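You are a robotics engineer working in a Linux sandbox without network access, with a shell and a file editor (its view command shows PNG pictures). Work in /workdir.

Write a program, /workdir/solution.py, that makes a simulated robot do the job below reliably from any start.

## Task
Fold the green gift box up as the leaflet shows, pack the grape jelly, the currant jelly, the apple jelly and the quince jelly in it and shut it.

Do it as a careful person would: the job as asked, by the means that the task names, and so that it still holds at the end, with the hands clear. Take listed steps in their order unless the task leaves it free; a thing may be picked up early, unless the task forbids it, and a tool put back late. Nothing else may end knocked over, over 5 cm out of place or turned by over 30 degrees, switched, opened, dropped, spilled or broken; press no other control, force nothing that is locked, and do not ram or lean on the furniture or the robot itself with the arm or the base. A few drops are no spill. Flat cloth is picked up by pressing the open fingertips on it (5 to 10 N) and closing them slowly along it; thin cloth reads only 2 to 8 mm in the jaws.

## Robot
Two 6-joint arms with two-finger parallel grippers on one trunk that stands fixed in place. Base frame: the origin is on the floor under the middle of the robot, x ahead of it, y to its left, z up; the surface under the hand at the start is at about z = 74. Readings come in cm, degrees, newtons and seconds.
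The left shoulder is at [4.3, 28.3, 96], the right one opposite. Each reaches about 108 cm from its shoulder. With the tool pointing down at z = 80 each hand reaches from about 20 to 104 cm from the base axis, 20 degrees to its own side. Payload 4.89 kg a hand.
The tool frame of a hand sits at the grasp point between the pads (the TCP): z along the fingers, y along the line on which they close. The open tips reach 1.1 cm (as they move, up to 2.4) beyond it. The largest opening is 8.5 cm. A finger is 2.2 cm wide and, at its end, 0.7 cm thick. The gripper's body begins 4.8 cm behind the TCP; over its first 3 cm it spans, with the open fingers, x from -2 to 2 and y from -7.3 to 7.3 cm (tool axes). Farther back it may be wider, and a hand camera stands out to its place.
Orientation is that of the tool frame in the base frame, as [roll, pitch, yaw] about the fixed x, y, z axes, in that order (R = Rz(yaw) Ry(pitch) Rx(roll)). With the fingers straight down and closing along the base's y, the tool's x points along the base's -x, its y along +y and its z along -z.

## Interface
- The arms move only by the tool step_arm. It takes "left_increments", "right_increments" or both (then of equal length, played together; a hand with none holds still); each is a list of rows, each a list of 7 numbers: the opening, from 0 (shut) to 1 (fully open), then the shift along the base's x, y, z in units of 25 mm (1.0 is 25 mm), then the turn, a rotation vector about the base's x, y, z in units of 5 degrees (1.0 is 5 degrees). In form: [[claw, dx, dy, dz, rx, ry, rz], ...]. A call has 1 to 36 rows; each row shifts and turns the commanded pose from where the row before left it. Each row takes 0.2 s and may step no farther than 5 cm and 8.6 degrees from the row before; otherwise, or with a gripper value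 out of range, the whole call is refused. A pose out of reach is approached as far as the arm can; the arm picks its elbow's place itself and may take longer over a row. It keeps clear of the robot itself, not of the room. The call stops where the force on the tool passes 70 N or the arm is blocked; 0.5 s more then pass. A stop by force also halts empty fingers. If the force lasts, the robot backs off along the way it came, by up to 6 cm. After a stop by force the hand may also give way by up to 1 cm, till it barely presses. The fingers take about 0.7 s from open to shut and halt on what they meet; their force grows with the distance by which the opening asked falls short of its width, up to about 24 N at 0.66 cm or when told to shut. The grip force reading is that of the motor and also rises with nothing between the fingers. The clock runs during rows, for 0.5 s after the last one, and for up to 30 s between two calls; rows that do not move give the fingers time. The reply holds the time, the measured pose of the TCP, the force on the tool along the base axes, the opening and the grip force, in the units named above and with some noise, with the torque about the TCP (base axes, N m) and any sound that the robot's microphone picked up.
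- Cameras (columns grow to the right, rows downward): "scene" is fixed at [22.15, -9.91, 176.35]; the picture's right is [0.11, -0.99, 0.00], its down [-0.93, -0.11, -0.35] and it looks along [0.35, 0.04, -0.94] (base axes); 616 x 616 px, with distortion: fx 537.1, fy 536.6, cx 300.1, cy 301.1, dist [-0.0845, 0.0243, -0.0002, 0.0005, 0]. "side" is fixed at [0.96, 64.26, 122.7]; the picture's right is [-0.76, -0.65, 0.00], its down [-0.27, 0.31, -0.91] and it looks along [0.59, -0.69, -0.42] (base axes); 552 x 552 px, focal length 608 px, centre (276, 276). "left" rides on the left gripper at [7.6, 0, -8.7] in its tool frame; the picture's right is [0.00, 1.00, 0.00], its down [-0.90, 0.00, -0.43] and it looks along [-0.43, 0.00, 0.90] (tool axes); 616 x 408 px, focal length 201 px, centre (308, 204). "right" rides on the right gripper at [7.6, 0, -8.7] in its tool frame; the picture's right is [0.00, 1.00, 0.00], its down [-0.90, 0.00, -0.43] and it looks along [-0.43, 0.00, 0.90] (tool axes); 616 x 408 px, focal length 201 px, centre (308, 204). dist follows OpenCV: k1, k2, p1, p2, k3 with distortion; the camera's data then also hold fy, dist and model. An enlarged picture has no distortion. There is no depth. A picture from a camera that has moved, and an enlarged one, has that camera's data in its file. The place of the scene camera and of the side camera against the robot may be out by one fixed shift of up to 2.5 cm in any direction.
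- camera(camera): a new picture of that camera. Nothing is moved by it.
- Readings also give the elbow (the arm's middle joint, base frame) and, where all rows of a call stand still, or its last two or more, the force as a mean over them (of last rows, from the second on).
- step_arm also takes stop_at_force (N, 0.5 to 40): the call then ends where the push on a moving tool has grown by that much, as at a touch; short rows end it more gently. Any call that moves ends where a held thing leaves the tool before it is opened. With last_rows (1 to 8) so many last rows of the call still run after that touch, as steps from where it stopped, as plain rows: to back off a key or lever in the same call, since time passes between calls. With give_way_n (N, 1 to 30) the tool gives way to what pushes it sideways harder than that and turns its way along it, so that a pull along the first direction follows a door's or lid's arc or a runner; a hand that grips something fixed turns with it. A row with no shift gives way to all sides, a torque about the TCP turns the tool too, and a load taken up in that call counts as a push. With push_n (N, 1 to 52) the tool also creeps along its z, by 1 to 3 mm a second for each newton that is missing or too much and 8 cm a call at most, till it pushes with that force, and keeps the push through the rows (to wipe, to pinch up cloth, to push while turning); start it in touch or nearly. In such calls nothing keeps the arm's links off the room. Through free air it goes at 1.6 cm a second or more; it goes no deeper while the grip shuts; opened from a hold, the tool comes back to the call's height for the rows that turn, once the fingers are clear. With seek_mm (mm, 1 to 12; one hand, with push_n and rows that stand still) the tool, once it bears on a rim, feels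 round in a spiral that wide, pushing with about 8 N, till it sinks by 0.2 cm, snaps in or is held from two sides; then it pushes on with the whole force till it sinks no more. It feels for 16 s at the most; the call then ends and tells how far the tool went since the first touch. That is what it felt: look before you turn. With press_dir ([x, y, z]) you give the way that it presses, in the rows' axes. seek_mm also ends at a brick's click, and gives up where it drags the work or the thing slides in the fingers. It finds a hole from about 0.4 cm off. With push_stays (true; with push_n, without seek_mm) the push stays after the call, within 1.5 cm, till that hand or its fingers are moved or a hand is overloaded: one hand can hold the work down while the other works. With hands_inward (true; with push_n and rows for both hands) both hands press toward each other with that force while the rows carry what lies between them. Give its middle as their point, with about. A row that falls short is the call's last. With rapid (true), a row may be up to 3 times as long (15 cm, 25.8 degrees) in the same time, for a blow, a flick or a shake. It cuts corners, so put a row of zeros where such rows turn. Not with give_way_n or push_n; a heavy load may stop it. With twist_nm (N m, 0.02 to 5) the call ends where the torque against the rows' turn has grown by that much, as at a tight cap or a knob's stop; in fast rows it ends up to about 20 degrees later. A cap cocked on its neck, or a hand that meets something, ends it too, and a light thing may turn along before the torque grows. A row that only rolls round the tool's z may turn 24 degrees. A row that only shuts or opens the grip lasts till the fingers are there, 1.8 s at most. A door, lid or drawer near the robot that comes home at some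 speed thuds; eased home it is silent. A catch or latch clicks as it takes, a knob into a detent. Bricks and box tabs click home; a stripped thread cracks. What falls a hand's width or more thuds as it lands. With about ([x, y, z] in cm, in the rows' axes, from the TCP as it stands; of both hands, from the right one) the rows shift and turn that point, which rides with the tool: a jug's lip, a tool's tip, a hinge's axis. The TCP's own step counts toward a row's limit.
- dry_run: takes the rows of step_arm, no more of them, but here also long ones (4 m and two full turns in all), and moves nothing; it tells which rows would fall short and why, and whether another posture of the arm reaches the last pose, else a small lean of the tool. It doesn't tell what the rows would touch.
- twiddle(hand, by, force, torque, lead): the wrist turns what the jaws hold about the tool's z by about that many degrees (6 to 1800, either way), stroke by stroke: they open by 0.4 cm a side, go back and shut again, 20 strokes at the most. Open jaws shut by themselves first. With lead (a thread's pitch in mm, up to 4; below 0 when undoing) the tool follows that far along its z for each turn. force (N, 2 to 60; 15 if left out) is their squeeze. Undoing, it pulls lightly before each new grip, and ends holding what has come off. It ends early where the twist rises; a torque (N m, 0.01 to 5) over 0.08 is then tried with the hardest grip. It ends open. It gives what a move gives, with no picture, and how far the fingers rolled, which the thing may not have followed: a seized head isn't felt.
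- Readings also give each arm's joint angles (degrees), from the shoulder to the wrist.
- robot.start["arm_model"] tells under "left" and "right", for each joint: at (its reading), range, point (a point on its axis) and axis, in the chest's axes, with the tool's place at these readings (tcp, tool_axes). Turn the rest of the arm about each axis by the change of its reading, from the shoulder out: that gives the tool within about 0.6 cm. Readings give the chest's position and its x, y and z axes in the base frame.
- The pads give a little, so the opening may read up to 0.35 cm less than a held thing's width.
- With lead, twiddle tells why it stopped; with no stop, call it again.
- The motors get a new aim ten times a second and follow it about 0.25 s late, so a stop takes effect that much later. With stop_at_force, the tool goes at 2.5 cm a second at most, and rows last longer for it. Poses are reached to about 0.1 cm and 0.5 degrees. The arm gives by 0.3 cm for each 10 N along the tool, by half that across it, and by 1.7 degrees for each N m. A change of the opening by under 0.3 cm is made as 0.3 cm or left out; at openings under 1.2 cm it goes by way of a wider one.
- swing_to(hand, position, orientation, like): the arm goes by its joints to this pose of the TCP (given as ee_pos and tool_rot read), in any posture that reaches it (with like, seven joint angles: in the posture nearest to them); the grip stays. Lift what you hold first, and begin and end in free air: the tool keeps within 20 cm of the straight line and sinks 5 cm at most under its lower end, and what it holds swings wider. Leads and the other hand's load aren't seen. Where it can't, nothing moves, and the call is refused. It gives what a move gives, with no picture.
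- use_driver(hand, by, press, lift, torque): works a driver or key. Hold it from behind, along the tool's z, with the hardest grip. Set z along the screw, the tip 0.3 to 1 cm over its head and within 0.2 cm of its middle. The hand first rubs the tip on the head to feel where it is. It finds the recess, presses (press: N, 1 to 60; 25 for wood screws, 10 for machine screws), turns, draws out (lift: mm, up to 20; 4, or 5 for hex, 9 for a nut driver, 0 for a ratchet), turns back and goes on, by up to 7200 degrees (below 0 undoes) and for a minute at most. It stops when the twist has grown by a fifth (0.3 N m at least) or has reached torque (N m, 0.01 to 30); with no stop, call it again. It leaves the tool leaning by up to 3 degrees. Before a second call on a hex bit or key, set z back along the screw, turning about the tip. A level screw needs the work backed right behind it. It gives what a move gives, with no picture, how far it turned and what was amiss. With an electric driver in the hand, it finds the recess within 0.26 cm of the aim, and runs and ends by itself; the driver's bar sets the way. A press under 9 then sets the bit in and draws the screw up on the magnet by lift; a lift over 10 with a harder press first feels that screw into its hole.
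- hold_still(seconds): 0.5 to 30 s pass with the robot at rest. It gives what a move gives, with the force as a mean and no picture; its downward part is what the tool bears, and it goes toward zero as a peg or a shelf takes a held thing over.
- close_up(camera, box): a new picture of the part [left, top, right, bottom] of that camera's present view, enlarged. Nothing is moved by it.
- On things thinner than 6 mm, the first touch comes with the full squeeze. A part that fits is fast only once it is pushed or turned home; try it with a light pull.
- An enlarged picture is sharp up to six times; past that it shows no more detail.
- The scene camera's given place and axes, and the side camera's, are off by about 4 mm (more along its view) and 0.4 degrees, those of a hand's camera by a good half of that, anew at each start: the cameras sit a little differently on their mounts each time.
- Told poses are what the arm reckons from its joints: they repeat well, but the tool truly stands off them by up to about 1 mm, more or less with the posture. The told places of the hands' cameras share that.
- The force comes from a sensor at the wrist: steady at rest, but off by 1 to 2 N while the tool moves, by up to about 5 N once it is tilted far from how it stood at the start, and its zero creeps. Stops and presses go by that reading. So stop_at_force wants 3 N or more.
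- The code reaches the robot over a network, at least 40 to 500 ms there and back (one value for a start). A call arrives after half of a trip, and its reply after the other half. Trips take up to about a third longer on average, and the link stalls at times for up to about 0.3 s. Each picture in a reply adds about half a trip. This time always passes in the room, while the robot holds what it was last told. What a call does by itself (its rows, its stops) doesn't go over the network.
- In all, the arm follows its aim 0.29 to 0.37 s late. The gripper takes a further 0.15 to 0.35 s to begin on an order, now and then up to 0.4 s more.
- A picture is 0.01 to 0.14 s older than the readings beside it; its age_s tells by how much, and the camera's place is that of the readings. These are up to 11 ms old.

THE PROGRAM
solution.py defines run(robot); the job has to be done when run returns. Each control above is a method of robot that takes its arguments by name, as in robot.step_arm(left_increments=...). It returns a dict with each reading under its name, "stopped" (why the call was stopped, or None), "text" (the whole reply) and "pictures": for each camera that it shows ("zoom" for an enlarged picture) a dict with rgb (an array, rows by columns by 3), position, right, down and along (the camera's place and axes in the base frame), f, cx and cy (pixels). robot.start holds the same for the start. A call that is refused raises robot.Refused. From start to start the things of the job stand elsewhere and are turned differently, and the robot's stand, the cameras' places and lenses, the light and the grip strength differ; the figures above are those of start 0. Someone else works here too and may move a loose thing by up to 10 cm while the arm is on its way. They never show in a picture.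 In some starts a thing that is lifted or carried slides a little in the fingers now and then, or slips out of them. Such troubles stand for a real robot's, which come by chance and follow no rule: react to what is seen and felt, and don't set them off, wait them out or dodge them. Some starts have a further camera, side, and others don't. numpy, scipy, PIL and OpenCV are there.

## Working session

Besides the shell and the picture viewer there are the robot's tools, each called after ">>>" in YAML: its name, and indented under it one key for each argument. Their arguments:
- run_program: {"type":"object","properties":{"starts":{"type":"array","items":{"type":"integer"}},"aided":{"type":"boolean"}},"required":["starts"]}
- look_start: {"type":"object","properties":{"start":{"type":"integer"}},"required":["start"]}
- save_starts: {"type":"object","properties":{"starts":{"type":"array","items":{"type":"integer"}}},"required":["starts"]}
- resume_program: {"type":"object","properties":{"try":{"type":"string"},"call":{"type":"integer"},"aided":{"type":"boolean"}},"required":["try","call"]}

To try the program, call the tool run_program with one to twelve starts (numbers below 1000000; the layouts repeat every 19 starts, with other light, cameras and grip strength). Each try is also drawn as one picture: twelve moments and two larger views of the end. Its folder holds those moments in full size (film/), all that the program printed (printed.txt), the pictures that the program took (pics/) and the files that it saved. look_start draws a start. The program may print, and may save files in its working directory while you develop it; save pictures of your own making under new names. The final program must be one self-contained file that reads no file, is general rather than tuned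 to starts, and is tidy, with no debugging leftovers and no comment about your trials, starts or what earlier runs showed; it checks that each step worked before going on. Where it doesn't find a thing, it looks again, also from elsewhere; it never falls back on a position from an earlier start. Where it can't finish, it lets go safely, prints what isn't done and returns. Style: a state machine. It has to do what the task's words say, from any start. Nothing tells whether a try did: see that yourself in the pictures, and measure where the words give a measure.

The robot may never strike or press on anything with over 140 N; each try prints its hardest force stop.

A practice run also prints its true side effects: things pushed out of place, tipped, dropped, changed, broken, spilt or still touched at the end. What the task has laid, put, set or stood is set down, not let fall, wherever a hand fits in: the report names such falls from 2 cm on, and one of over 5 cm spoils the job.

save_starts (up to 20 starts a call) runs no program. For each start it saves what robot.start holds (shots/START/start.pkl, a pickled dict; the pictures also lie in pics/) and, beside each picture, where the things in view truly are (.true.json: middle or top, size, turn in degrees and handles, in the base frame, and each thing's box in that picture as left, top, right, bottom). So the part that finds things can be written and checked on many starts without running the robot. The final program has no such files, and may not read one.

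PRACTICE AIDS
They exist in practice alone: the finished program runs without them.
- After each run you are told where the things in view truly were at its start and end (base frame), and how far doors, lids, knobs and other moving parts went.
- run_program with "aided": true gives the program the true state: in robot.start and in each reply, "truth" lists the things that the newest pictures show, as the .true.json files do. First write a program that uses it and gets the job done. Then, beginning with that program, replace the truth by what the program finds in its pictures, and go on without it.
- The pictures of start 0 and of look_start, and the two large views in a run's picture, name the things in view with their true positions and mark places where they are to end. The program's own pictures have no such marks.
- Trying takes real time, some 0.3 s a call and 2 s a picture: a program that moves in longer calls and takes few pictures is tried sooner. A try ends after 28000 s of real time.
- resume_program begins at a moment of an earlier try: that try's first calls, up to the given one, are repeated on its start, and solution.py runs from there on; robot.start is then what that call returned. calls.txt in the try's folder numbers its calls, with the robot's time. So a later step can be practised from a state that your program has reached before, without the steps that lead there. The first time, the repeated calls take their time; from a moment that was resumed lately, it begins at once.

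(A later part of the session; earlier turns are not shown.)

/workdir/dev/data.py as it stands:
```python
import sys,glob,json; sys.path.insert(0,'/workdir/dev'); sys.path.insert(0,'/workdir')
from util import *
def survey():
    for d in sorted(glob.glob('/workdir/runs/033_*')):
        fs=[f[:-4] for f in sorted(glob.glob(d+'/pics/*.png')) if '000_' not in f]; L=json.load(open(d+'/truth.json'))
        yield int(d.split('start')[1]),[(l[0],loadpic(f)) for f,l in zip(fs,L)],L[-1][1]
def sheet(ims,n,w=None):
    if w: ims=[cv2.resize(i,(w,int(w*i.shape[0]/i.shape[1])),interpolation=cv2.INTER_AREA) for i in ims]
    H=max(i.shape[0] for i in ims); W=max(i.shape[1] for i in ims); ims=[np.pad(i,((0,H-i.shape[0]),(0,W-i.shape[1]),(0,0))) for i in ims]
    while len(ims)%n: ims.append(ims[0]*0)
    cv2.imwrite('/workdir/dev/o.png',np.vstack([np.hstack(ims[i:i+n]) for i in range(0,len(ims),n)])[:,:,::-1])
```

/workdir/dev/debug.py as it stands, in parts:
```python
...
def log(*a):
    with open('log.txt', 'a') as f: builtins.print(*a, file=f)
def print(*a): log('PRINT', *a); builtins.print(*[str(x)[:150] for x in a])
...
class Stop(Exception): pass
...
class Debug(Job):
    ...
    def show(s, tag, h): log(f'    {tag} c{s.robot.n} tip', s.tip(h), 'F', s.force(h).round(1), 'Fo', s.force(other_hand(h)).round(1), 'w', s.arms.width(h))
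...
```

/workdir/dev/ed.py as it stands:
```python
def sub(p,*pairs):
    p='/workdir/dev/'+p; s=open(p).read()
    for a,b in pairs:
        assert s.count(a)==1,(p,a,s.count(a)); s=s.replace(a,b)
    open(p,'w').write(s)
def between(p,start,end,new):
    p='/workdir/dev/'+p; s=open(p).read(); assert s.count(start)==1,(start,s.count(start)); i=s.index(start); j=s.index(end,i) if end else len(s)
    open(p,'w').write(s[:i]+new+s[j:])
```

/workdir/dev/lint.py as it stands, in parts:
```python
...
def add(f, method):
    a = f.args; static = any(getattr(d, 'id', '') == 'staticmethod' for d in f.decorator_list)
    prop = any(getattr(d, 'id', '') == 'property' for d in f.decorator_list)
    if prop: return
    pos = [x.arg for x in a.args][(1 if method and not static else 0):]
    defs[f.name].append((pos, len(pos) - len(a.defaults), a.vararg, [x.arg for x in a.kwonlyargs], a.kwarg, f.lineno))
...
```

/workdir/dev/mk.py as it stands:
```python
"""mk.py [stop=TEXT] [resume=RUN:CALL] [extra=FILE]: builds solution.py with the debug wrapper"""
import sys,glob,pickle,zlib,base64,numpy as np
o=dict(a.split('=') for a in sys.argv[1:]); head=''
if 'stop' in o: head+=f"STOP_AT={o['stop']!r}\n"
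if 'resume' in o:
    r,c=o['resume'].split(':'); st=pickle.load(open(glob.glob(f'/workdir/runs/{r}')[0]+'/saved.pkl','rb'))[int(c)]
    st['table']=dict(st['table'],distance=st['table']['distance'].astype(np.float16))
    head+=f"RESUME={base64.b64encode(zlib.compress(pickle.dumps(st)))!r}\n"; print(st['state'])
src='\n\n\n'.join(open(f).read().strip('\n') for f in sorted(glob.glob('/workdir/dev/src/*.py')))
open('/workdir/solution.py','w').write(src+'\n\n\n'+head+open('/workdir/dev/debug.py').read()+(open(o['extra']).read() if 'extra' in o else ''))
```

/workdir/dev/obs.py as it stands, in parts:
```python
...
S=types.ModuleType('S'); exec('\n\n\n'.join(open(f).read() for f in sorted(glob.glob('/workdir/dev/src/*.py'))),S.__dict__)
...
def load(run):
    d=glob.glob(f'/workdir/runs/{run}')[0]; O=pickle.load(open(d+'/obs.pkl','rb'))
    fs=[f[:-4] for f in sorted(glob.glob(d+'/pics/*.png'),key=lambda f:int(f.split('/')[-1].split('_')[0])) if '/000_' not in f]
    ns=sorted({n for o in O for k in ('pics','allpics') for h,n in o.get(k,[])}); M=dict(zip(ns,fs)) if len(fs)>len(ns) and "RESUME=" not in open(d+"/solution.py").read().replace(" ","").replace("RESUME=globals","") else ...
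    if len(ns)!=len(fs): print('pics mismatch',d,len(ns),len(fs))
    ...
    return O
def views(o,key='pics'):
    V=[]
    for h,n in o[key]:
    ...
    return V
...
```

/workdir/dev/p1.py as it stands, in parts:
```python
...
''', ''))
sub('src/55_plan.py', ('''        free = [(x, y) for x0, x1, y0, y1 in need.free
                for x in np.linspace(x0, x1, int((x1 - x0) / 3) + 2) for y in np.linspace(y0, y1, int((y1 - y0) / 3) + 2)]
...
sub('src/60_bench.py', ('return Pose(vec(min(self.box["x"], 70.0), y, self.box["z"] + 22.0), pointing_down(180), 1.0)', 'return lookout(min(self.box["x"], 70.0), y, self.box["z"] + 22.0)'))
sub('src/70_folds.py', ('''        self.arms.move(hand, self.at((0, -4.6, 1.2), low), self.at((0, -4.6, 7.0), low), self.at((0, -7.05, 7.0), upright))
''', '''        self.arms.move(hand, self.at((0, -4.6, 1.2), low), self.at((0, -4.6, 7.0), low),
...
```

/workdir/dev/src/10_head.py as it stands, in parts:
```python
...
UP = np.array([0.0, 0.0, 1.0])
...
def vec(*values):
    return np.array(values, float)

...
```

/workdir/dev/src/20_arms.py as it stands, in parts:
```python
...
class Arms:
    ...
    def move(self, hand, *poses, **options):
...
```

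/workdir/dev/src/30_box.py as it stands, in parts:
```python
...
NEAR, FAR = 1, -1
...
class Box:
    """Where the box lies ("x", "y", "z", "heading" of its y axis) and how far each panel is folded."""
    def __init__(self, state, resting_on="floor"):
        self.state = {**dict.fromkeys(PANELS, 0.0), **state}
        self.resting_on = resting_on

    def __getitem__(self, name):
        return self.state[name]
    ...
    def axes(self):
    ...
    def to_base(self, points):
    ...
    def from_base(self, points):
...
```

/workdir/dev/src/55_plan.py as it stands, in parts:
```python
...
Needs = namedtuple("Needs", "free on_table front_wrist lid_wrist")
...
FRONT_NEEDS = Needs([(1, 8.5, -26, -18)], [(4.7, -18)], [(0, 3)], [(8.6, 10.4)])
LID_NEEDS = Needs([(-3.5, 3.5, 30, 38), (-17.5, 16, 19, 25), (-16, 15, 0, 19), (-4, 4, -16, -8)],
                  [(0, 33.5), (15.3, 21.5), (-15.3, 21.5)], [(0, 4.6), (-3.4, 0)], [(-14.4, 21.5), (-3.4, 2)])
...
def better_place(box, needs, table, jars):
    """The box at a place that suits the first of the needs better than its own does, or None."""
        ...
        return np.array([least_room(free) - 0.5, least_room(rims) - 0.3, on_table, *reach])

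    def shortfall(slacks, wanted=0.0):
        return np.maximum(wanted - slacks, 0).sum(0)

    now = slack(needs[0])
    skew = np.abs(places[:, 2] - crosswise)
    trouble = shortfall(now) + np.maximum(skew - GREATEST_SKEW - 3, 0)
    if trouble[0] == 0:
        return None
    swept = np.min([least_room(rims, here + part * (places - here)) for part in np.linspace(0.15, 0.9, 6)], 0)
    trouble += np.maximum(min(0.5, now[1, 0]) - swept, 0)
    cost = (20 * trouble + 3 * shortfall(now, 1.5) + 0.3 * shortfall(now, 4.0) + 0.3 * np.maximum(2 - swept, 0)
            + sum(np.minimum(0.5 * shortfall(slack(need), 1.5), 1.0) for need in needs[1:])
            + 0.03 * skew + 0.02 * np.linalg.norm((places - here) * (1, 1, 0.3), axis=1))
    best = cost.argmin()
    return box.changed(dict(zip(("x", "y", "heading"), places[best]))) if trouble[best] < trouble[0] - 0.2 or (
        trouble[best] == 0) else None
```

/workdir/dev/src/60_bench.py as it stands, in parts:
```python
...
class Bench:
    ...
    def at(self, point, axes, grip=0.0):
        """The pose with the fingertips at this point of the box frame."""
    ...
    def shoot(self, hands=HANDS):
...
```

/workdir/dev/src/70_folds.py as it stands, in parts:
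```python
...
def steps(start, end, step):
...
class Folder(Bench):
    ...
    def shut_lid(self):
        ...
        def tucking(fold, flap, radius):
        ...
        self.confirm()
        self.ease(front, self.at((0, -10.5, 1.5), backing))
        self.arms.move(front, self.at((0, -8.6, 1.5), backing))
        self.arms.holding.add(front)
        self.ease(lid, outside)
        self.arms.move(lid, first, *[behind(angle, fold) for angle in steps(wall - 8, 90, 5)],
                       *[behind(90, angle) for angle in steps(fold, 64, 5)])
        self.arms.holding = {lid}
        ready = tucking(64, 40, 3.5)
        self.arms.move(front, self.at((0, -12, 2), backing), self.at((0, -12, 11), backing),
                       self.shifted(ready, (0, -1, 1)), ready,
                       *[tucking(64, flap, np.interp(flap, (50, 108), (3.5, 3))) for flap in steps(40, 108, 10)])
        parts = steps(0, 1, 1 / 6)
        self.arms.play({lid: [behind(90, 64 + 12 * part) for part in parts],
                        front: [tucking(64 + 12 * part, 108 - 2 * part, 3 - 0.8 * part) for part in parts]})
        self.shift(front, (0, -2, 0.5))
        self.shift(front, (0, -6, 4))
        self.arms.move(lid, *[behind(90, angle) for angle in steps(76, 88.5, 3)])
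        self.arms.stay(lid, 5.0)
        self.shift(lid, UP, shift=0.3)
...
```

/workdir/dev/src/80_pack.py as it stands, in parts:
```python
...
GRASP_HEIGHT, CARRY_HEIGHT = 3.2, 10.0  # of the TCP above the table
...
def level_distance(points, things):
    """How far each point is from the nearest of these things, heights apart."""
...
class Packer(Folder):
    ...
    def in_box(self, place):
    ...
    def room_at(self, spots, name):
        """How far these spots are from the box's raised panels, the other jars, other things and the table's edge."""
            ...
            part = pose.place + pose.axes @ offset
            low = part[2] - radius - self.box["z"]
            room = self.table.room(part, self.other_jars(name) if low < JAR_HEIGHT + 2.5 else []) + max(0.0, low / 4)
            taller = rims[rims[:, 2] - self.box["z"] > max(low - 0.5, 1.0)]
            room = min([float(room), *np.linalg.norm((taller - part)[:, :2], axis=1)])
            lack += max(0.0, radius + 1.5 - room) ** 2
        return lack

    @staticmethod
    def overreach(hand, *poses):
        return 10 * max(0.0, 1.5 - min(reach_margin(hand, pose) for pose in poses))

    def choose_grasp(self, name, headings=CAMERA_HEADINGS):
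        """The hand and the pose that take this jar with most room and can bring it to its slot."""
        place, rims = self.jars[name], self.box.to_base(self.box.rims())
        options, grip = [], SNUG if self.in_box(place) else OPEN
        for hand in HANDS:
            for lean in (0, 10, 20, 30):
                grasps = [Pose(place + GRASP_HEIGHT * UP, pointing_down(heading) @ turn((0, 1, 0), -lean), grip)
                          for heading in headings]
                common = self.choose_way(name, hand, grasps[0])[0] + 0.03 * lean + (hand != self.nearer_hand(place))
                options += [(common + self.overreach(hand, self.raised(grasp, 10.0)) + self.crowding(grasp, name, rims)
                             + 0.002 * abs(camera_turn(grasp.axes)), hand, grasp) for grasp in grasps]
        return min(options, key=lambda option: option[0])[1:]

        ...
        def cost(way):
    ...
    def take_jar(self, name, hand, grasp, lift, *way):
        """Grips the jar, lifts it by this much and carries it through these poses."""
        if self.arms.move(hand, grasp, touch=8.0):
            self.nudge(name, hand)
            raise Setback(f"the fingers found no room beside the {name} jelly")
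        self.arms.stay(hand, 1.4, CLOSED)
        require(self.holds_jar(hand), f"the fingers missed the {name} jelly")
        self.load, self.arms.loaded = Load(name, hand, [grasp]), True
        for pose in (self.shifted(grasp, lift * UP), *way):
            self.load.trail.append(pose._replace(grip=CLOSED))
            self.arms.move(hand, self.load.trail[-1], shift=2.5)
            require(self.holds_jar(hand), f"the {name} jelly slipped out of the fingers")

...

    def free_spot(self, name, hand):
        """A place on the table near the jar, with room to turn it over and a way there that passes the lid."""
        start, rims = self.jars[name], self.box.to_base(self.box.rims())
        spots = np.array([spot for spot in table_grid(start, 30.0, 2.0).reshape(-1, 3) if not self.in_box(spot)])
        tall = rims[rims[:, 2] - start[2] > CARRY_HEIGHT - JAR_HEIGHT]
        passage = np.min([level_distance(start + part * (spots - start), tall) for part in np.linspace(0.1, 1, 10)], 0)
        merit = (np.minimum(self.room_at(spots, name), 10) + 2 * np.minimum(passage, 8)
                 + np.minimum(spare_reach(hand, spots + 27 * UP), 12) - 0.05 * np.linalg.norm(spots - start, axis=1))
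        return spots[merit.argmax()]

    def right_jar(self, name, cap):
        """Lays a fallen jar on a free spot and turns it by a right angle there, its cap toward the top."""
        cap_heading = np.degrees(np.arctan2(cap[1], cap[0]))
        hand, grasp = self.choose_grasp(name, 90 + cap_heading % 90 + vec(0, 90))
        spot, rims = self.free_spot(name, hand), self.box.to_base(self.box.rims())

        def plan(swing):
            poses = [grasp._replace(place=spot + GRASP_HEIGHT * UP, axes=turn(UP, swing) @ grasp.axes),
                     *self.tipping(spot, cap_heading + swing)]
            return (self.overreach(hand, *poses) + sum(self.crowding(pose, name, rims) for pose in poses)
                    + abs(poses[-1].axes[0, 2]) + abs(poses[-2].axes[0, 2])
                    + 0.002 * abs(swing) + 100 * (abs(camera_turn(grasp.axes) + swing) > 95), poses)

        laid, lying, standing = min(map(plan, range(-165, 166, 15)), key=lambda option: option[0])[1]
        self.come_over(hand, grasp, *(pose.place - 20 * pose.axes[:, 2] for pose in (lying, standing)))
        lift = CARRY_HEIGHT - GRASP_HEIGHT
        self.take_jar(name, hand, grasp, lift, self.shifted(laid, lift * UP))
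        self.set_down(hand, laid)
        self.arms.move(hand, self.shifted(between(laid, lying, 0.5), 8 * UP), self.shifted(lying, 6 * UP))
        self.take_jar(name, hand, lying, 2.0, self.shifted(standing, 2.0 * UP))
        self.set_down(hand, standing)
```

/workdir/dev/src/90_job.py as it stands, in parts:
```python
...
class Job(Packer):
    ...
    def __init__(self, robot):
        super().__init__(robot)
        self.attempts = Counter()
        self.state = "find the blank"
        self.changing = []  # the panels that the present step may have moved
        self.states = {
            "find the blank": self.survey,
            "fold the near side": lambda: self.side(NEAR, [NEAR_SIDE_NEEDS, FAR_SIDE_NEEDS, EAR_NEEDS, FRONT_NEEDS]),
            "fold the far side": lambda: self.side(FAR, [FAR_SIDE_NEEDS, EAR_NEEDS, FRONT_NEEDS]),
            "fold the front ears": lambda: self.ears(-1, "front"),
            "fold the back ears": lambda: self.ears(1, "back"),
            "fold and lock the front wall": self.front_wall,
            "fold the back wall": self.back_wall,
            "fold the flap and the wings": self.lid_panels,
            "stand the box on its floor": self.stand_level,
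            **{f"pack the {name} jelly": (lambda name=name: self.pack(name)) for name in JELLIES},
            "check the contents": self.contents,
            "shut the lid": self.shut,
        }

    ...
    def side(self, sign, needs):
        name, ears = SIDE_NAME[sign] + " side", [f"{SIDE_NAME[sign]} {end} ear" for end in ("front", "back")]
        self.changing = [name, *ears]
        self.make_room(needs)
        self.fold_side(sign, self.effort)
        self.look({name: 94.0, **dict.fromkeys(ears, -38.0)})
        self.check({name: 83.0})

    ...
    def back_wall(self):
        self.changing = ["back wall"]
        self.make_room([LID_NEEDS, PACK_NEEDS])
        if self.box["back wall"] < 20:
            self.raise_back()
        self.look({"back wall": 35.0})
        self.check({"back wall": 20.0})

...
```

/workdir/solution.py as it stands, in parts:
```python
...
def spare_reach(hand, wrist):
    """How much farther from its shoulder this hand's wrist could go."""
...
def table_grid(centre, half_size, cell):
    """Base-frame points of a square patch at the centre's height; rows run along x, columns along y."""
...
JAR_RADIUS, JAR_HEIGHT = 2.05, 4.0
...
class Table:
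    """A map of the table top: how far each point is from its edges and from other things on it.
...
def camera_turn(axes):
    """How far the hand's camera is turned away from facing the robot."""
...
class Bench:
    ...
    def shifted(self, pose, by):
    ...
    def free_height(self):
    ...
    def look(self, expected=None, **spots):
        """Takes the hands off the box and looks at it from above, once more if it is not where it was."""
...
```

```bash
cd /workdir; cut -c1-170 runs/045_start99/log.txt | sed -n '/== fold the flap/,$p'; cat dev/obs.py
```

```text
== fold the flap and the wings call 194 t=376.9 real 574
  obs21 c197 (67.9,-19.0,89) q0.97 e(0.00,-0.16,-0.2)
  obs22 c206 (67.8,-18.9,89)L q0.96 e(-0.19,-0.18,-0.4)
    lifted c214 tip [ 0.08 27.26  3.81] F [-1.2  2.8  0.7] Fo [-3.3  1.4 46.3] w 0.0
  obs23 c220 (67.8,-18.8,89)L q0.97 e(-0.17,-0.13,-0.2)
    lifted c228 tip [-9.31 21.53  4.38] F [-3.9  1.  15.9] Fo [-2.9  1.7 45.3] w 0.0
  obs24 c234 (67.8,-18.8,89)L q0.97 e(-0.03,-0.12,-0.1)
    lifted c242 tip [ 9.04 21.49  3.85] F [ 3.5 -1.9  0.9] Fo [-1.7  1.1 47. ] w 0.0
  obs25 c251 (67.9,-18.8,89)L q0.98 e(-0.08,-0.09,0.1) bw=33/33? flap=56/53 nw=96/94? fw=99/94?
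== stand the box on its floor call 251 t=491.8 real 764
  obs26 c254 (67.9,-18.7,89)L q0.96 e(-0.05,0.06,-0.0)
  obs27 c261 (67.9,-18.8,89) q0.98 e(0.02,-0.01,-0.3) bw=34/35
== pack the grape jelly call 261 t=509.1 real 783
  sight28 c263 left grape [61.7 17. ] cap [0. 0. 1.] s0.75 ([61.7, 17.0, 76.0], 0)
  dropping grape [-5.   4.1 10. ] 1
PRINT pack the grape jelly: dropped on purpose
  obs29 c275 (67.9,-18.9,89) q0.97 e(0.02,-0.09,-0.3) bw=34/35?
  obs30 c278 (68.0,-18.8,89) q0.98 e(0.11,0.03,-0.3) bw=33/35
== pack the grape jelly call 278 t=541.7 real 816
  sight31T c287 right grape [ 74.2 -14. ] cap [0. 0. 1.] s0.73 ([74.1, -14.1, 76.3], 0)
  sight32T c296 right grape [ 74.2 -14.2] cap [0. 0. 1.] s0.73 ([74.1, -14.1, 76.3], 0)
  obs33 c302 (79.5,-27.7,60)L q0.09 e(3.15,-6.04,-117.9)
PRINT pack the grape jelly: the box does not look as it should
  obs34 c311 (68.4,-19.7,92) q0.98 e(0.01,-0.09,-0.2) bw=34/35?
  obs35 c314 (68.5,-19.6,92) q0.98 e(0.11,-0.02,-0.0) bw=33/35
== pack the grape jelly call 314 t=617.9 real 894
  sight36T c323 right grape [ 74.4 -14.3] cap [0. 0. 1.] s0.73 ([74.3, -14.4, 76.3], 0)
  obs37 c329 (80.3,-28.0,62)L q0.09 e(2.78,-6.30,-122.5)
PRINT pack the grape jelly: the box does not look as it should
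  obs38 c338 (68.4,-19.8,93) q0.98 e(-0.06,-0.04,-0.5) bw=34/34?
  obs39 c341 (68.6,-19.8,93) q0.98 e(0.06,0.04,-0.4) bw=33/34
== pack the grape jelly call 341 t=674.9 real 962
  sight40T c350 right grape [ 74.3 -14.4] cap [0. 0. 1.] s0.77 ([74.2, -14.4, 76.3], 0)
  obs41 c356 (80.6,-22.4,123) q0.04 e(12.92,-12.73,127.7)
PRINT pack the grape jelly: the box does not look as it should
  obs42 c365 (69.0,-19.8,97) q0.98 e(-0.03,-0.05,-0.2) bw=34/34?
  obs43 c368 (69.0,-19.7,97) q0.98 e(0.04,0.02,0.1) bw=33/34
== pack the grape jelly call 368 t=732.0 real 1031
  sight44T c377 right grape [ 74.5 -14.6] cap [0. 0. 1.] s0.77 ([74.3, -14.5, 76.3], 0)
  obs45 c383 (59.2,-23.9,63) q0.11 e(-8.03,-14.24,63.3)
PRINT pack the grape jelly: the box does not look as it should
  obs46 c392 (69.2,-20.1,98) q0.97 e(0.09,-0.02,0.0) bw=34/34?
  obs47 c395 (69.2,-20.0,98) q0.98 e(0.10,0.09,0.2) bw=33/34
== pack the grape jelly call 395 t=789.1 real 1100
  sight48T c404 right grape [ 74.6 -14.6] cap [0. 0. 1.] s0.76 ([74.5, -14.7, 76.3], 0)
  obs49 c410 (59.3,-23.5,68) q0.12 e(-7.95,-13.60,65.6)
PRINT pack the grape jelly: the box does not look as it should
PRINT Not done: pack the grape jelly, pack the currant jelly, pack the apple jelly, pack the quince jelly, check the contents, shut the lid
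end call 417 t=842.4 real 1162
"""helpers for recorded observations"""
import sys,glob,pickle,types,time; sys.path.insert(0,'/workdir/dev')
from util import *
from data import sheet
S=types.ModuleType('S'); exec('\n\n\n'.join(open(f).read() for f in sorted(glob.glob('/workdir/dev/src/*.py'))),S.__dict__)
sys.modules['S']=S; np.set_printoptions(precision=2,suppress=True,linewidth=200)
def load(run):
    d=glob.glob(f'/workdir/runs/{run}')[0]; O=pickle.load(open(d+'/obs.pkl','rb'))
    fs=[f[:-4] for f in sorted(glob.glob(d+'/pics/*.png'),key=lambda f:int(f.split('/')[-1].split('_')[0])) if '/000_' not in f]
    ns=sorted({n for o in O for k in ('pics','allpics') for h,n in o.get(k,[])}); M=dict(zip(ns,fs)) if len(fs)>len(ns) and "RESUME=" not in open(d+"/solution.py").read().replace(" ","").replace("RESUME=globals","") else dict(zip(ns[::-1],fs[::-1]))
    if len(ns)!=len(fs): print('pics mismatch',d,len(ns),len(fs))
    for i,o in enumerate(O): o['M']=M; o['dir']=d; o['i']=i; o['tag']=d.split('/')[-1].replace('_start','.')+f':{i}'
    return O
def views(o,key='pics'):
    V=[]
    for h,n in o[key]:
        v=S.View(h,loadpic(o['M'][n])); v.mount(o['mounts'][h]); V.append(v)
    return V
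def truebox(o):
    return S.Box({**o['after'],**{k:v for k,v in o['true'].items() if not k.startswith('age')}},o['on'])
def overlay(v,boxes):
    im=v.rgb.astype(np.uint8).copy()
    for b,col in boxes:
        px,loops=v.outlines(b.corners())
        for l in loops: cv2.polylines(im,[np.round(px[l]*8).astype(np.int32)],True,col,1,cv2.LINE_AA,3)
    return im
if __name__=='__main__':
    ims=[]
    for a in sys.argv[1:]:
        r,i=a.split(':'); o=load(r)[int(i)]
        for v in views(o): ims.append(overlay(v,[(S.Box(o['after'],o['on']),(255,0,0)),(truebox(o),(255,255,0))] if 'after' in o else []))
    sheet(ims,2)
```

```bash
cd /workdir; python dev/obs.py 045_start99:33 045_start88:10 045_start88:57 && echo ok; sed -n '279,283p;291,295p;303,312p' runs/045_start88/calls.txt | cut -c1-260
```

```text
ok
279 630.8 s camera
280 634.5 s step_arm
281 636.1 s step_arm
282 637.8 s step_arm
283 642.0 s step_arm
291 655.0 s camera
292 658.7 s step_arm
293 660.3 s step_arm
294 662.0 s step_arm
295 666.2 s step_arm
303 678.1 s camera
304 681.9 s step_arm
305 683.3 s step_arm
306 685.0 s step_arm
307 686.3 s step_arm
308 687.6 s step_arm
309 688.8 s step_arm
310 693.1 s step_arm
311 693.6 s camera
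312 694.3 s camera
```

View /workdir/dev/o.png

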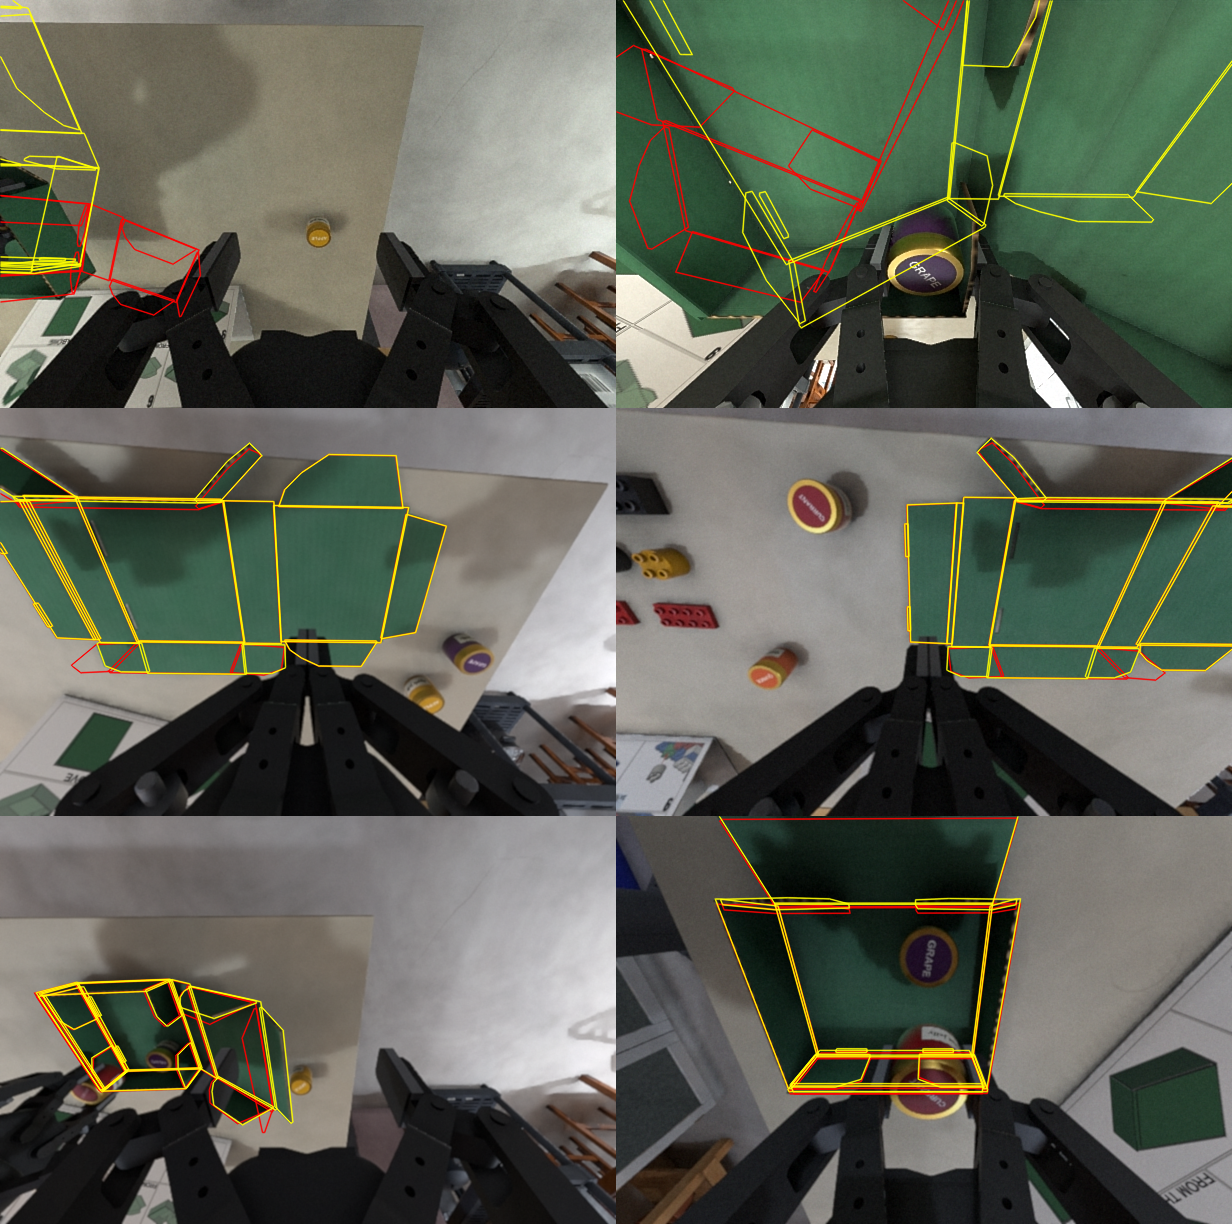

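```bash
cd /workdir; cat > dev/t20.py <<'EOF'
from obs import *
O=load('045_start88')
for o in O[47:61]:
    T=o['T']; f=T['green gift box lid flap']; b=T['green gift box back wall']
    print(o['i'],o['state'],o.get('jar'),[n for h,n in o['pics']],'flap',f['now'],'bw',b['now'])
ims=[]
for i in (51,52,53,54,55):
    o=O[i]; ims.append(views(o)[-1].rgb.astype(np.uint8))
ims.append(views(O[54])[0].rgb.astype(np.uint8))
sheet(ims,2)
EOF
python dev/t20.py; ls runs/045_start88/film; sed -n '430,457p' runs/045_start88/calls.txt | tr '\n' ';'
```

```text
47 stand the box on its floor None [395, 396] flap 54.3 bw 34.3
48 pack the grape jelly grape [396, 398] flap 54.3 bw 34.3
49 pack the grape jelly None [408, 409] flap 54.6 bw 35.2
50 pack the grape jelly None [411, 412] flap 54.6 bw 35.2
51 pack the grape jelly grape [418, 420] flap 54.4 bw 32.5
52 pack the grape jelly grape [427, 429] flap 54.4 bw 32.8
53 pack the grape jelly grape [454, 456] flap 21.0 bw 31.8
54 pack the grape jelly None [464, 465] flap 20.3 bw 33.8
55 pack the grape jelly grape [465, 472] flap 20.3 bw 33.8
56 pack the currant jelly currant [472, 474] flap 20.6 bw 33.8
57 pack the currant jelly None [480, 481] flap 20.6 bw 33.8
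58 pack the currant jelly currant [481, 488] flap 20.6 bw 33.8
59 pack the apple jelly apple [488, 490] flap 27.9 bw 18.7
60 pack the apple jelly None [501, 502] flap 20.3 bw 5.9
00_0s.png
01_40s.png
02_94s.png
03_137s.png
04_203s.png
05_317s.png
06_438s.png
07_677s.png
08_792s.png
09_930s.png
10_1152s.png
11_1322s.png
430 982.4 s step_arm;431 987.3 s step_arm;432 990.8 s step_arm;433 993.9 s step_arm;434 995.5 s step_arm;435 999.4 s step_arm;436 1002.9 s step_arm;437 1004.7 s step_arm;438 1007.3 s step_arm;439 1009.4 s step_arm;440 1013.3 s step_arm;441 1016.7 s step_arm;442 1019.8 s step_arm;443 1021.0 s step_arm;444 1024.7 s step_arm;445 1026.3 s step_arm;446 1027.9 s step_arm;447 1030.5 s step_arm;448 1032.6 s step_arm;449 1037.7 s step_arm;450 1038.2 s camera;451 1042.0 s step_arm;452 1042.5 s camera;453 1046.8 s step_arm;454 1047.3 s camera;455 1051.6 s step_arm;456 1052.1 s camera;457 1057.4 s step_arm;
```

```bash
cd /workdir; cat > dev/x_land.py <<'EOF'

class Debug(Debug):
    def land(s, hand, point, axes, grip=0.0):
        point = vec(*point); s.show('before', hand)
        s.arms.holding.discard(hand)
        for k in range(4):
            t = s.arms.move(hand, s.at(point + 0.7 * UP, axes, grip), touch=4.0); s.show(f'first {t}', hand); log(s.arms.reading['text'][:300])
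            if not t: break
        for k in range(2):
            t = s.arms.move(hand, s.at(point - 0.8 * UP, axes, grip), touch=4.0, shift=0.4); s.show(f'second {t}', hand)
        s.shoot(); raise Stop()
EOF
python dev/mk.py resume=runs/045_start88:288 extra=dev/x_land.py
```

```text
Traceback (most recent call last):
  File "/workdir/dev/mk.py", line 6, in <module>
    r,c=o['resume'].split(':'); st=pickle.load(open(glob.glob(f'/workdir/runs/{r}')[0]+'/saved.pkl','rb'))[int(c)]
                                                    ~~~~~~~~~~~~~~~~~~~~~~~~~~~~~~~^^^
IndexError: list index out of range
```

>>> resume_program:
  try: "045_start88"
  call: 288
  aided: true

```text
start 88: the program ran to its end; ended at 723 s after 37 calls; force stops 0; side effects: none; picture: runs/046_start88/film.png
truly, at the start (base frame, cm): green gift box middle [74.2, -6.1, 74.1], turned 8.0 degrees; grape jelly middle [81.2, 25.9, 76.0], turned -105.0 degrees; green gift box inside top [74.2, -6.0, 74.3], turned 8.0 degrees; currant jelly middle [68.2, -37.3, 76.0], turned -137.0 degrees; apple jelly middle [88.8, 22.6, 76.0], turned -45.0 degrees; quince jelly middle [87.4, -46.5, 76.0], turned -60.0 degrees; green gift box lid flap middle [70.2, 22.0, 74.1], turned to 0.0 degrees (shut 90.0, open 0.0); green gift box lid middle [71.5, 13.1, 74.1], turned to 0.0 degrees (shut 90.0, open 0.0); green gift box left lid wing middle [61.4, 12.0, 74.1], turned to 0.0 degrees (shut 90.0, open 0.0); green gift box right lid wing middle [81.5, 14.8, 74.1], turned to 0.0 degrees (shut 90.0, open 0.0); yellow round brick middle [74.5, -55.7, 75.2], turned -86.0 degrees; black two-by-four brick middle [68.3, -57.2, 75.2], turned 93.0 degrees; green gift box back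 wall middle [72.8, 3.8, 74.1], turned to -0.0 degrees (shut 90.0, open 0.0); green gift box left back ear middle [61.7, 2.1, 74.1], turned to 0.0 degrees (shut 90.0, open 0.0); green gift box inner wall middle [76.4, -21.7, 74.1], turned to -0.0 degrees (shut 90.0, open 0.0); red two-by-four building plate middle [81.3, -57.0, 74.5], turned -90.0 degrees
truly, at the end (base frame, cm): green gift box middle [78.8, -6.7, 74.1], turned 6.0 degrees; grape jelly middle [81.2, 25.9, 76.0], turned -105.0 degrees; green gift box inside top [78.8, -6.5, 74.3], turned 6.0 degrees; currant jelly middle [68.2, -37.3, 76.0], turned -137.0 degrees; apple jelly middle [88.8, 22.6, 76.0], turned -45.0 degrees; quince jelly middle [87.4, -46.5, 76.0], turned -60.0 degrees; green gift box lid flap middle [76.3, 18.0, 86.0], turned to 1.3 degrees (shut 90.0, open 0.0); green gift box left lid wing middle [66.9, 9.8, 81.1], turned to 0.1 degrees (shut 90.0, open 0.0); green gift box wall top middle [79.6, -13.7, 79.3], turned to 88.0 degrees (shut 90.0, open 0.0); green gift box left front ear middle [73.9, -14.3, 76.7], turned to 89.6 degrees (shut 90.0, open 0.0); green gift box lid middle [77.0, 10.6, 80.9], turned to -0.1 degrees (shut 90.0, open 0.0); green gift box front wall middle [79.6, -14.0, 76.7], turned to 89.4 degrees (shut 90.0, open 0.0); green gift box inner wall middle [79.5, -13.3, 76.8], turned to 91.1 degrees (shut 90.0, open 0.0); green gift box right lid wing middle [87.1, 11.9, 81.1], turned to 0.1 degrees (shut 90.0, open 0.0); green gift box left side middle [70.2, -7.5, 76.7], turned to 90.3 degrees (shut 90.0, open 0.0); green gift box right front ear middle [85.2, -13.1, 76.7], turned to 89.6 degrees (shut 90.0, open 0.0)
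truly, parts that move: green gift box lid flap turns from 90 (shut) to 0 (open) degrees: 0 at the start, 0 to 7.1 on the way, 1.3 at the end; green gift box lid turns from 90 (shut) to 0 (open) degrees: 0 at the start, -0.5 to 11.1 on the way, -0.1 at the end; green gift box left lid wing turns from 90 (shut) to 0 (open) degrees: 0 at the start, 0 to 0.1 on the way, 0.1 at the end; green gift box right lid wing turns from 90 (shut) to 0 (open) degrees: 0 at the start, 0 to 0.1 on the way, 0.1 at the end; green gift box back wall turns from 90 (shut) to 0 (open) degrees: -0 at the start, -0.1 to 86.4 on the way, 34.3 at the end; green gift box left back ear turns from 90 (shut) to 0 (open) degrees: 0 at the start, -70.9 to 151.5 on the way, 89.1 at the end; green gift box inner wall turns from 90 (shut) to 0 (open) degrees: -0 at the start, -0 to 108.9 on the way, 91.1 at the end; green gift box left front ear turns from 90 (shut) to 0 (open) degrees: -0 at the start, -70.9 to 151.1 on the way, 89.6 at the end
find the blank: the box does not look as it should
find the blank: the box does not look as it should
find the blank: the box does not look as it should
find the blank: the box does not look as it should
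find the blank: the box does not look as it should
find the blank: the box does not look as it should
Not done: find the blank, fold the near side, fold the far side, fold the front ears, fold the back ears, fold and lock the front wall, fold the back
```

```bash
cd /workdir; python dev/mk.py resume=045_start88:288 extra=dev/x_land.py && tail -12 solution.py | cut -c1-120
```

```text
fold the flap and the wings
    log(f'end call {j.robot.n} t={j.robot.t} real {time.time()-j.t0:.0f}')

class Debug(Debug):
    def land(s, hand, point, axes, grip=0.0):
        point = vec(*point); s.show('before', hand)
        s.arms.holding.discard(hand)
        for k in range(4):
            t = s.arms.move(hand, s.at(point + 0.7 * UP, axes, grip), touch=4.0); s.show(f'first {t}', hand); log(s.arms
            if not t: break
        for k in range(2):
            t = s.arms.move(hand, s.at(point - 0.8 * UP, axes, grip), touch=4.0, shift=0.4); s.show(f'second {t}', hand)
        s.shoot(); raise Stop()
```

>>> resume_program:
  try: "045_start88"
  call: 288
  aided: true

```text
start 88: the program ran to its end; ended at 670 s after 14 calls; force stops 0; side effects: jelly box lid is still touched; picture: runs/047_start88/film.png
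truly, at the start (base frame, cm): green gift box middle [74.2, -6.1, 74.1], turned 8.0 degrees; grape jelly middle [81.2, 25.9, 76.0], turned -105.0 degrees; green gift box inside top [74.2, -6.0, 74.3], turned 8.0 degrees; currant jelly middle [68.2, -37.3, 76.0], turned -137.0 degrees; apple jelly middle [88.8, 22.6, 76.0], turned -45.0 degrees; quince jelly middle [87.4, -46.5, 76.0], turned -60.0 degrees; green gift box lid flap middle [70.2, 22.0, 74.1], turned to 0.0 degrees (shut 90.0, open 0.0); green gift box lid middle [71.5, 13.1, 74.1], turned to 0.0 degrees (shut 90.0, open 0.0); green gift box left lid wing middle [61.4, 12.0, 74.1], turned to 0.0 degrees (shut 90.0, open 0.0); green gift box right lid wing middle [81.5, 14.8, 74.1], turned to 0.0 degrees (shut 90.0, open 0.0); yellow round brick middle [74.5, -55.7, 75.2], turned -86.0 degrees; black two-by-four brick middle [68.3, -57.2, 75.2], turned 93.0 degrees; green gift box back wall middle [72.8, 3.8, 74.1], turned to -0.0 degrees (shut 90.0, open 0.0); green gift box left back ear middle [61.7, 2.1, 74.1], turned to 0.0 degrees (shut 90.0, open 0.0); green gift box inner wall middle [76.4, -21.7, 74.1], turned to -0.0 degrees (shut 90.0, open 0.0); red two-by-four building plate middle [81.3, -57.0, 74.5], turned -90.0 degrees
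truly, at the end (base frame, cm): green gift box middle [78.7, -5.4, 78.1], turned 6.0 degrees; grape jelly middle [81.2, 26.5, 76.0], turned -104.0 degrees; green gift box inside top [78.7, -5.2, 78.1], turned 6.0 degrees; currant jelly middle [68.2, -37.3, 76.0], turned -137.0 degrees; apple jelly middle [88.8, 22.6, 76.0], turned -45.0 degrees; quince jelly middle [87.4, -46.5, 76.0], turned -60.0 degrees; green gift box lid middle [76.9, 12.8, 74.1], turned to -0.0 degrees (shut 90.0, open 0.0); green gift box back wall middle [77.9, 3.4, 74.1], turned to 32.3 degrees (shut 90.0, open 0.0); green gift box left back ear middle [72.3, 1.4, 76.4], turned to 89.0 degrees (shut 90.0, open 0.0); green gift box right back ear middle [83.8, 2.5, 76.5], turned to 89.5 degrees (shut 90.0, open 0.0); green gift box left lid wing middle [66.8, 12.1, 74.2], turned to 0.1 degrees (shut 90.0, open 0.0); green gift box right lid wing middle [87.0, 14.1, 74.2], turned to 0.1 degrees (shut 90.0, open 0.0); green gift box lid flap middle [76.1, 21.7, 74.2], turned to 0.1 degrees (shut 90.0, open 0.0); green gift box left side middle [70.0, -4.9, 80.3], turned to 90.3 degrees (shut 90.0, open 0.0); green gift box right side middle [87.2, -3.2, 80.3], turned to 90.5 degrees (shut 90.0, open 0.0); green gift box wall top middle [79.0, -8.7, 86.2], turned to 88.0 degrees (shut 90.0, open 0.0)
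truly, parts that move: green gift box lid flap turns from 90 (shut) to 0 (open) degrees: 0 at the start, -0.5 to 7.6 on the way, 0.1 at the end; green gift box lid turns from 90 (shut) to 0 (open) degrees: 0 at the start, -1.4 to 9.6 on the way, -0 at the end; green gift box left lid wing turns from 90 (shut) to 0 (open) degrees: 0 at the start, 0 to 0.1 on the way, 0.1 at the end; green gift box right lid wing turns from 90 (shut) to 0 (open) degrees: 0 at the start, 0 to 0.1 on the way, 0.1 at the end; green gift box back wall turns from 90 (shut) to 0 (open) degrees: -0 at the start, -0 to 34.3 on the way, 32.3 at the end; green gift box left back ear turns from 90 (shut) to 0 (open) degrees: 0 at the start, 0 to 89.1 on the way, 89 at the end; green gift box inner wall turns from 90 (shut) to 0 (open) degrees: -0 at the start, -0 to 91.1 on the way, 91.1 at the end; green gift box wall top turns from 90 (shut) to 0 (open) degrees: 88 at the start, 88 to 88 on the way, 88 at the end
```

```bash
cd /workdir; cut -c1-200 runs/047_start88/log.txt | grep -v "^left\|^right\|^time\|^$" | head -30; ls runs/047_start88/pics runs/047_start88/film
```

```text
== fold the flap and the wings call 2 t=648.6 real 2
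  obs0 c5 (78.9,-6.9,96) q0.97 e(0.15,-0.21,0.0)
    before c6 tip [ 0.07 17.79  1.7 ] F [0.3 0.  3.1] Fo [-0.1 -0.2 -0.4] w 0.0
    first True c7 tip [-0.03 17.81  1.42] F [ 0.2 -0.6  3.7] Fo [ 0.1 -0.5 -0.3] w 0.0
    first True c8 tip [-0.05 17.82  1.41] F [ 0.  -0.2  3.4] Fo [ 0.4 -0.4 -0.4] w 0.0
    first True c9 tip [-0.06 17.82  1.41] F [ 0.1 -1.1  3.2] Fo [ 0.  -0.4 -0.2] w 0.0
    first True c10 tip [-0.08 17.82  1.43] F [ 0.2 -0.4  2.6] Fo [ 0.4 -0.3 -0.4] w 0.0
    second True c11 tip [-0.05 17.86  1.25] F [-1.4 -0.2 -0.3] Fo [-0.1 -0.4 -0.1] w 0.0
    second True c12 tip [ 0.04 17.8   0.48] F [-1.1  0.4  0.8] Fo [ 0.1 -0.8 -0.1] w 0.0
end call 14 t=668.8 real 30
runs/047_start88/film:
00_648s.png
01_648s.png
02_648s.png
03_648s.png
04_648s.png
05_648s.png
06_670s.png
07_670s.png
08_670s.png
09_670s.png
10_670s.png
11_670s.png

runs/047_start88/pics:
337_right.json
337_right.png
338_left.json
338_left.png
339_right.json
339_right.png
341_left.json
341_left.png
342_right.json
342_right.png
350_left.json
350_left.png
351_right.json
351_right.png
```

```bash
cd /workdir; cat > dev/p2.py <<'EOF'
from ed import *
sub('src/55_plan.py', ('LID_NEEDS = Needs([(-3.5, 3.5, 30, 38), (-17.5, 16, 19, 25), (-16, 15, 0, 19), (-4, 4, -16, -8)],',
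    'LID_NEEDS = Needs([(-3.5, 3.5, 30, 38), (-7, 7, 26, 31), (-17.5, 16, 19, 25), (-16, 15, 0, 19), (-4, 4, -16, -8)],'))
sub('src/30_box.py', ('''        self.resting_on = resting_on

''', '''        self.resting_on = "floor" if self.lid_lies_flat else resting_on

'''))
sub('src/90_job.py', ('''        self.look({name: 94.0, **dict.fromkeys(ears, -38.0)})
''', '''        self.look({name: 94.0, **dict.fromkeys(ears, -38.0)}, front=(0, -16) if sign == NEAR else (-11, -9))
'''), ('''        self.changing = ["back wall"]
        if self.box.resting_on == "lid":
''', '''        self.changing = ["back wall", "flap"]
        if self.box.resting_on == "lid":
'''))
sub('src/70_folds.py', ('''        ready = tucking(64, 40, 3.5)
''', '''        sprung = min(40.0, self.box["flap"] - 12)
        ready = tucking(64, sprung, 3.5)
'''), ('for flap in steps(40, 108, 10)])', 'for flap in steps(sprung, 108, 10)])'))
sub('src/80_pack.py', ('''    @staticmethod
    def overreach(''', '''    def straddles_wall(self, grasp):
        """Whether a finger would come down on the other side of one of the box's walls than the jar is."""
        fingers = self.box.from_base(grasp.place + np.outer((-3.3, 3.3), grasp.axes[:, 1]))
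        return ((np.abs(fingers[:, :2]) < (8.5, 6.9)).all(1) != self.in_box(grasp.place)).any()

    @staticmethod
    def overreach('''), ('''                             + 0.002 * abs(camera_turn(grasp.axes)), hand, grasp) for grasp in grasps]
''', '''                             + 20 * self.straddles_wall(grasp) + 0.002 * abs(camera_turn(grasp.axes)), hand, grasp)
                            for grasp in grasps]
'''), ('        if self.arms.move(hand, grasp, touch=8.0):\n', '        if self.straddles_wall(grasp) or self.arms.move(hand, grasp, touch=8.0):\n'))
between('src/80_pack.py', '    def free_spot(', '    def right_jar(', '''    def free_spot(self, name, hand):
        """A place near the jar with room to turn it over, and the lift with which the way there clears the lid."""
        start, rims = self.jars[name], self.box.to_base(self.box.rims())
        spots = np.array([spot for spot in table_grid(start, 30.0, 2.0).reshape(-1, 3) if not self.in_box(spot)])
        tall = rims[rims[:, 2] - start[2] > CARRY_HEIGHT - JAR_HEIGHT]
        passage = np.array([level_distance(start + part * (spots - start), tall) for part in np.linspace(0, 1, 16)])
        clear = passage.min(0) > min(8.0, passage[0, 0] - 0.3)
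        best = (2 * np.minimum(self.room_at(spots, name), 10) + np.minimum(passage[-1], 12) + 10 * clear
                + np.minimum(spare_reach(hand, spots + 27 * UP), 12) - 0.05 * np.linalg.norm(spots - start, axis=1)
                ).argmax()
        return spots[best], CARRY_HEIGHT - GRASP_HEIGHT if clear[best] else self.free_height()

''')
sub('src/80_pack.py', ('        spot, rims = self.free_spot(name, hand), self.box', '        (spot, lift), rims = self.free_spot(name, hand), self.box'),
    ('''        lift = CARRY_HEIGHT - GRASP_HEIGHT
        self.take_jar(name, hand, grasp, lift, self.shifted(laid''', '''        self.take_jar(name, hand, grasp, lift, self.shifted(laid'''))
EOF
python dev/p2.py; python dev/build.py; python dev/lint.py solution.py
cat > dev/t21.py <<'EOF'
"""planner: what is left wanting at the chosen places; wing discrimination"""
from obs import *
import re,os
src=open('/workdir/dev/src/55_plan.py').read().replace('    if trouble[0] == 0:\n','    INFO["now"]=now[:,0]\n    if trouble[0] == 0:\n').replace('    best = cost.argmin()\n','    best = cost.argmin(); INFO["best"]=now[:,best]; INFO["trouble"]=trouble[best]\n')
S.INFO={}; exec(src,S.__dict__)
seen=set()
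for d in sorted(glob.glob('/workdir/runs/04[015]_start*')+glob.glob('/workdir/runs/03[679]_start*'),reverse=True):
    n=int(d.split('start')[1])
    if n%19 in seen or not os.path.exists(d+'/saved.pkl'): continue
    sv=pickle.load(open(d+'/saved.pkl','rb'))
    got=[st for st in sv.values() if st['state'] in('fold the back wall','fold the flap and the wings')][:2]
    if len(got)<2: continue
    seen.add(n%19)
    for st in got:
        t=S.Table.__new__(S.Table); t.__dict__=st['table']; b=S.Box(st['box']); S.INFO.clear()
        g=S.better_place(b,[S.LID_NEEDS,S.PACK_NEEDS],t,list(st['jars'].values()))
        print(n%19,n,st['state'][9:13],S.INFO['now'].round(1),g and (round(g['x']-b['x'],1),round(g['y']-b['y'],1),round(g['heading']-b['heading'])),S.INFO.get('best',np.zeros(0)).round(1),round(S.INFO.get('trouble',0),1))
print(sorted(seen))
EOF
python dev/t21.py
```

```text
ARITY 410 mean rim, deeper, outer = (self.across(self.evidence, edges, (k - 1, k + 1)).mean(1) for k in (-6, -11, 6))
ARITY 942 mean via = [Pose((start.place + end.place) / 2, pointing_down(180 + np.mean(turns)), goal.grip)]
unused def __getitem__
4 99 back [ 0.4  6.3 -6.9 25.   3. ] (np.float64(0.2), np.float64(1.9), -23) [ 3.9  4.1  1.6 24.6  1.8] 0.0
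4 99 flap [ 0.9  7.3  1.1 21.   2.6] None [] 0
18 94 back [ 2.   5.7 -4.4 20.1  5. ] (np.float64(-2.9), np.float64(-5.7), -25) [ 0.9  5.7  1.8 25.1  1. ] 0.0
18 94 flap [ 1.2  7.2  0.6 23.8  1.3] None [] 0
17 93 back [-1.2  6.  -1.7 22.9 14.2] (np.float64(4.8), np.float64(-0.1), -2) [ 2.   6.   3.8 18.9 10.3] 0.0
17 93 flap [ 2.4  6.7  3.  19.4 10.8] None [] 0
12 88 back [-0.1  3.2 -7.  11.   6.1] (np.float64(5.5), np.float64(-2.3), -4) [-0.6  1.5 -0.3  7.2  0.1] 0.9
12 88 flap [ 0.6  5.3 -1.2  7.5  0.8] (np.float64(0.5), np.float64(-0.3), 0) [ 0.1  5.1 -0.7  7.1  0.2] 0.7
10 86 back [ 4.2  8.   3.3 11.7  8.6] None [] 0
10 86 flap [ 4.3  7.9  3.3 11.8  8.6] None [] 0
9 85 back [ 4.3  5.7 -0.8 10.3 14.3] (np.float64(8.3), np.float64(6.0), -10) [1.7 4.7 3.8 7.6 9. ] 0.0
9 85 flap [1.7 6.7 3.4 8.6 9.4] None [] 0
6 82 back [ 0.7  5.4  0.7 17.1  8.7] None [] 0
6 82 flap [ 1.   5.2  0.8 17.2  8.6] None [] 0
8 65 back [ 3.5  9.9 -4.3 21.1 11. ] (np.float64(0.9), np.float64(0.0), 12) [ 1.5  5.9  1.3 20.5  6.5] 0.0
8 65 flap [ 1.7  6.1  0.5 20.7  7.3] None [] 0
0 57 back [-1.2  2.8  0.8 21.2 18.6] (np.float64(0.1), np.float64(8.3), 11) [ 4.   7.5  4.9 25.6 12.5] 0.0
0 57 flap [ 4.   8.3  4.5 25.1 12.9] None [] 0
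16 54 back [1.9 2.1 5.4 9.6 1.6] None [] 0
16 54 flap [1.9 4.9 5.4 9.6 1.7] None [] 0
15 53 back [ 0.4  3.7  3.7 18.3  9.5] None [] 0
15 53 flap [ 0.3  8.8  3.8 18.2  9.4] None [] 0
14 52 back [ 0.   1.6  7.1 18.5  5.8] None [] 0
14 52 flap [ 0.2  4.2  7.3 18.5  5.6] None [] 0
13 51 back [ 0.6  2.6 -3.5 14.   7.8] (np.float64(1.3), np.float64(4.6), 9) [ 1.9  2.1  1.3 14.9  1.6] 0.0
13 51 flap [ 1.7  6.2  0.7 14.6  2.4] None [] 0
11 49 back [ 1.2  1.7  5.8 12.5  5.3] None [] 0
11 49 flap [ 1.6  6.2  5.6 12.6  5.5] None [] 0
7 45 back [1.  4.9 2.4 6.6 2.2] None [] 0
7 45 flap [1.  6.7 2.3 6.7 2.3] None [] 0
5 43 back [ 0.2  4.8 -2.  14.9 20. ] (np.float64(3.5), np.float64(10.2), 0) [ 1.7  4.6  1.6 18.4 13.8] 0.0
5 43 flap [ 1.7  5.7  1.7 18.4 13.8] None [] 0
3 41 back [ 0.4  4.7  2.2 21.1 12.1] None [] 0
3 41 flap [ 0.7  9.1  2.4 21.2 11.9] None [] 0
2 40 back [1.3 3.5 2.7 3.  2.1] None [] 0
2 40 flap [1.6 7.2 2.7 3.  2. ] None [] 0
1 39 back [-0.6  5.3 -4.7 15.7  4.9] (np.float64(0.1), np.float64(1.9), -18) [ 0.8  2.3  2.3 15.4  1. ] 0.0
1 39 flap [ 0.5  7.3  2.1 15.3  1.1] None [] 0
[0, 1, 2, 3, 4, 5, 6, 7, 8, 9, 10, 11, 12, 13, 14, 15, 16, 17, 18]
```

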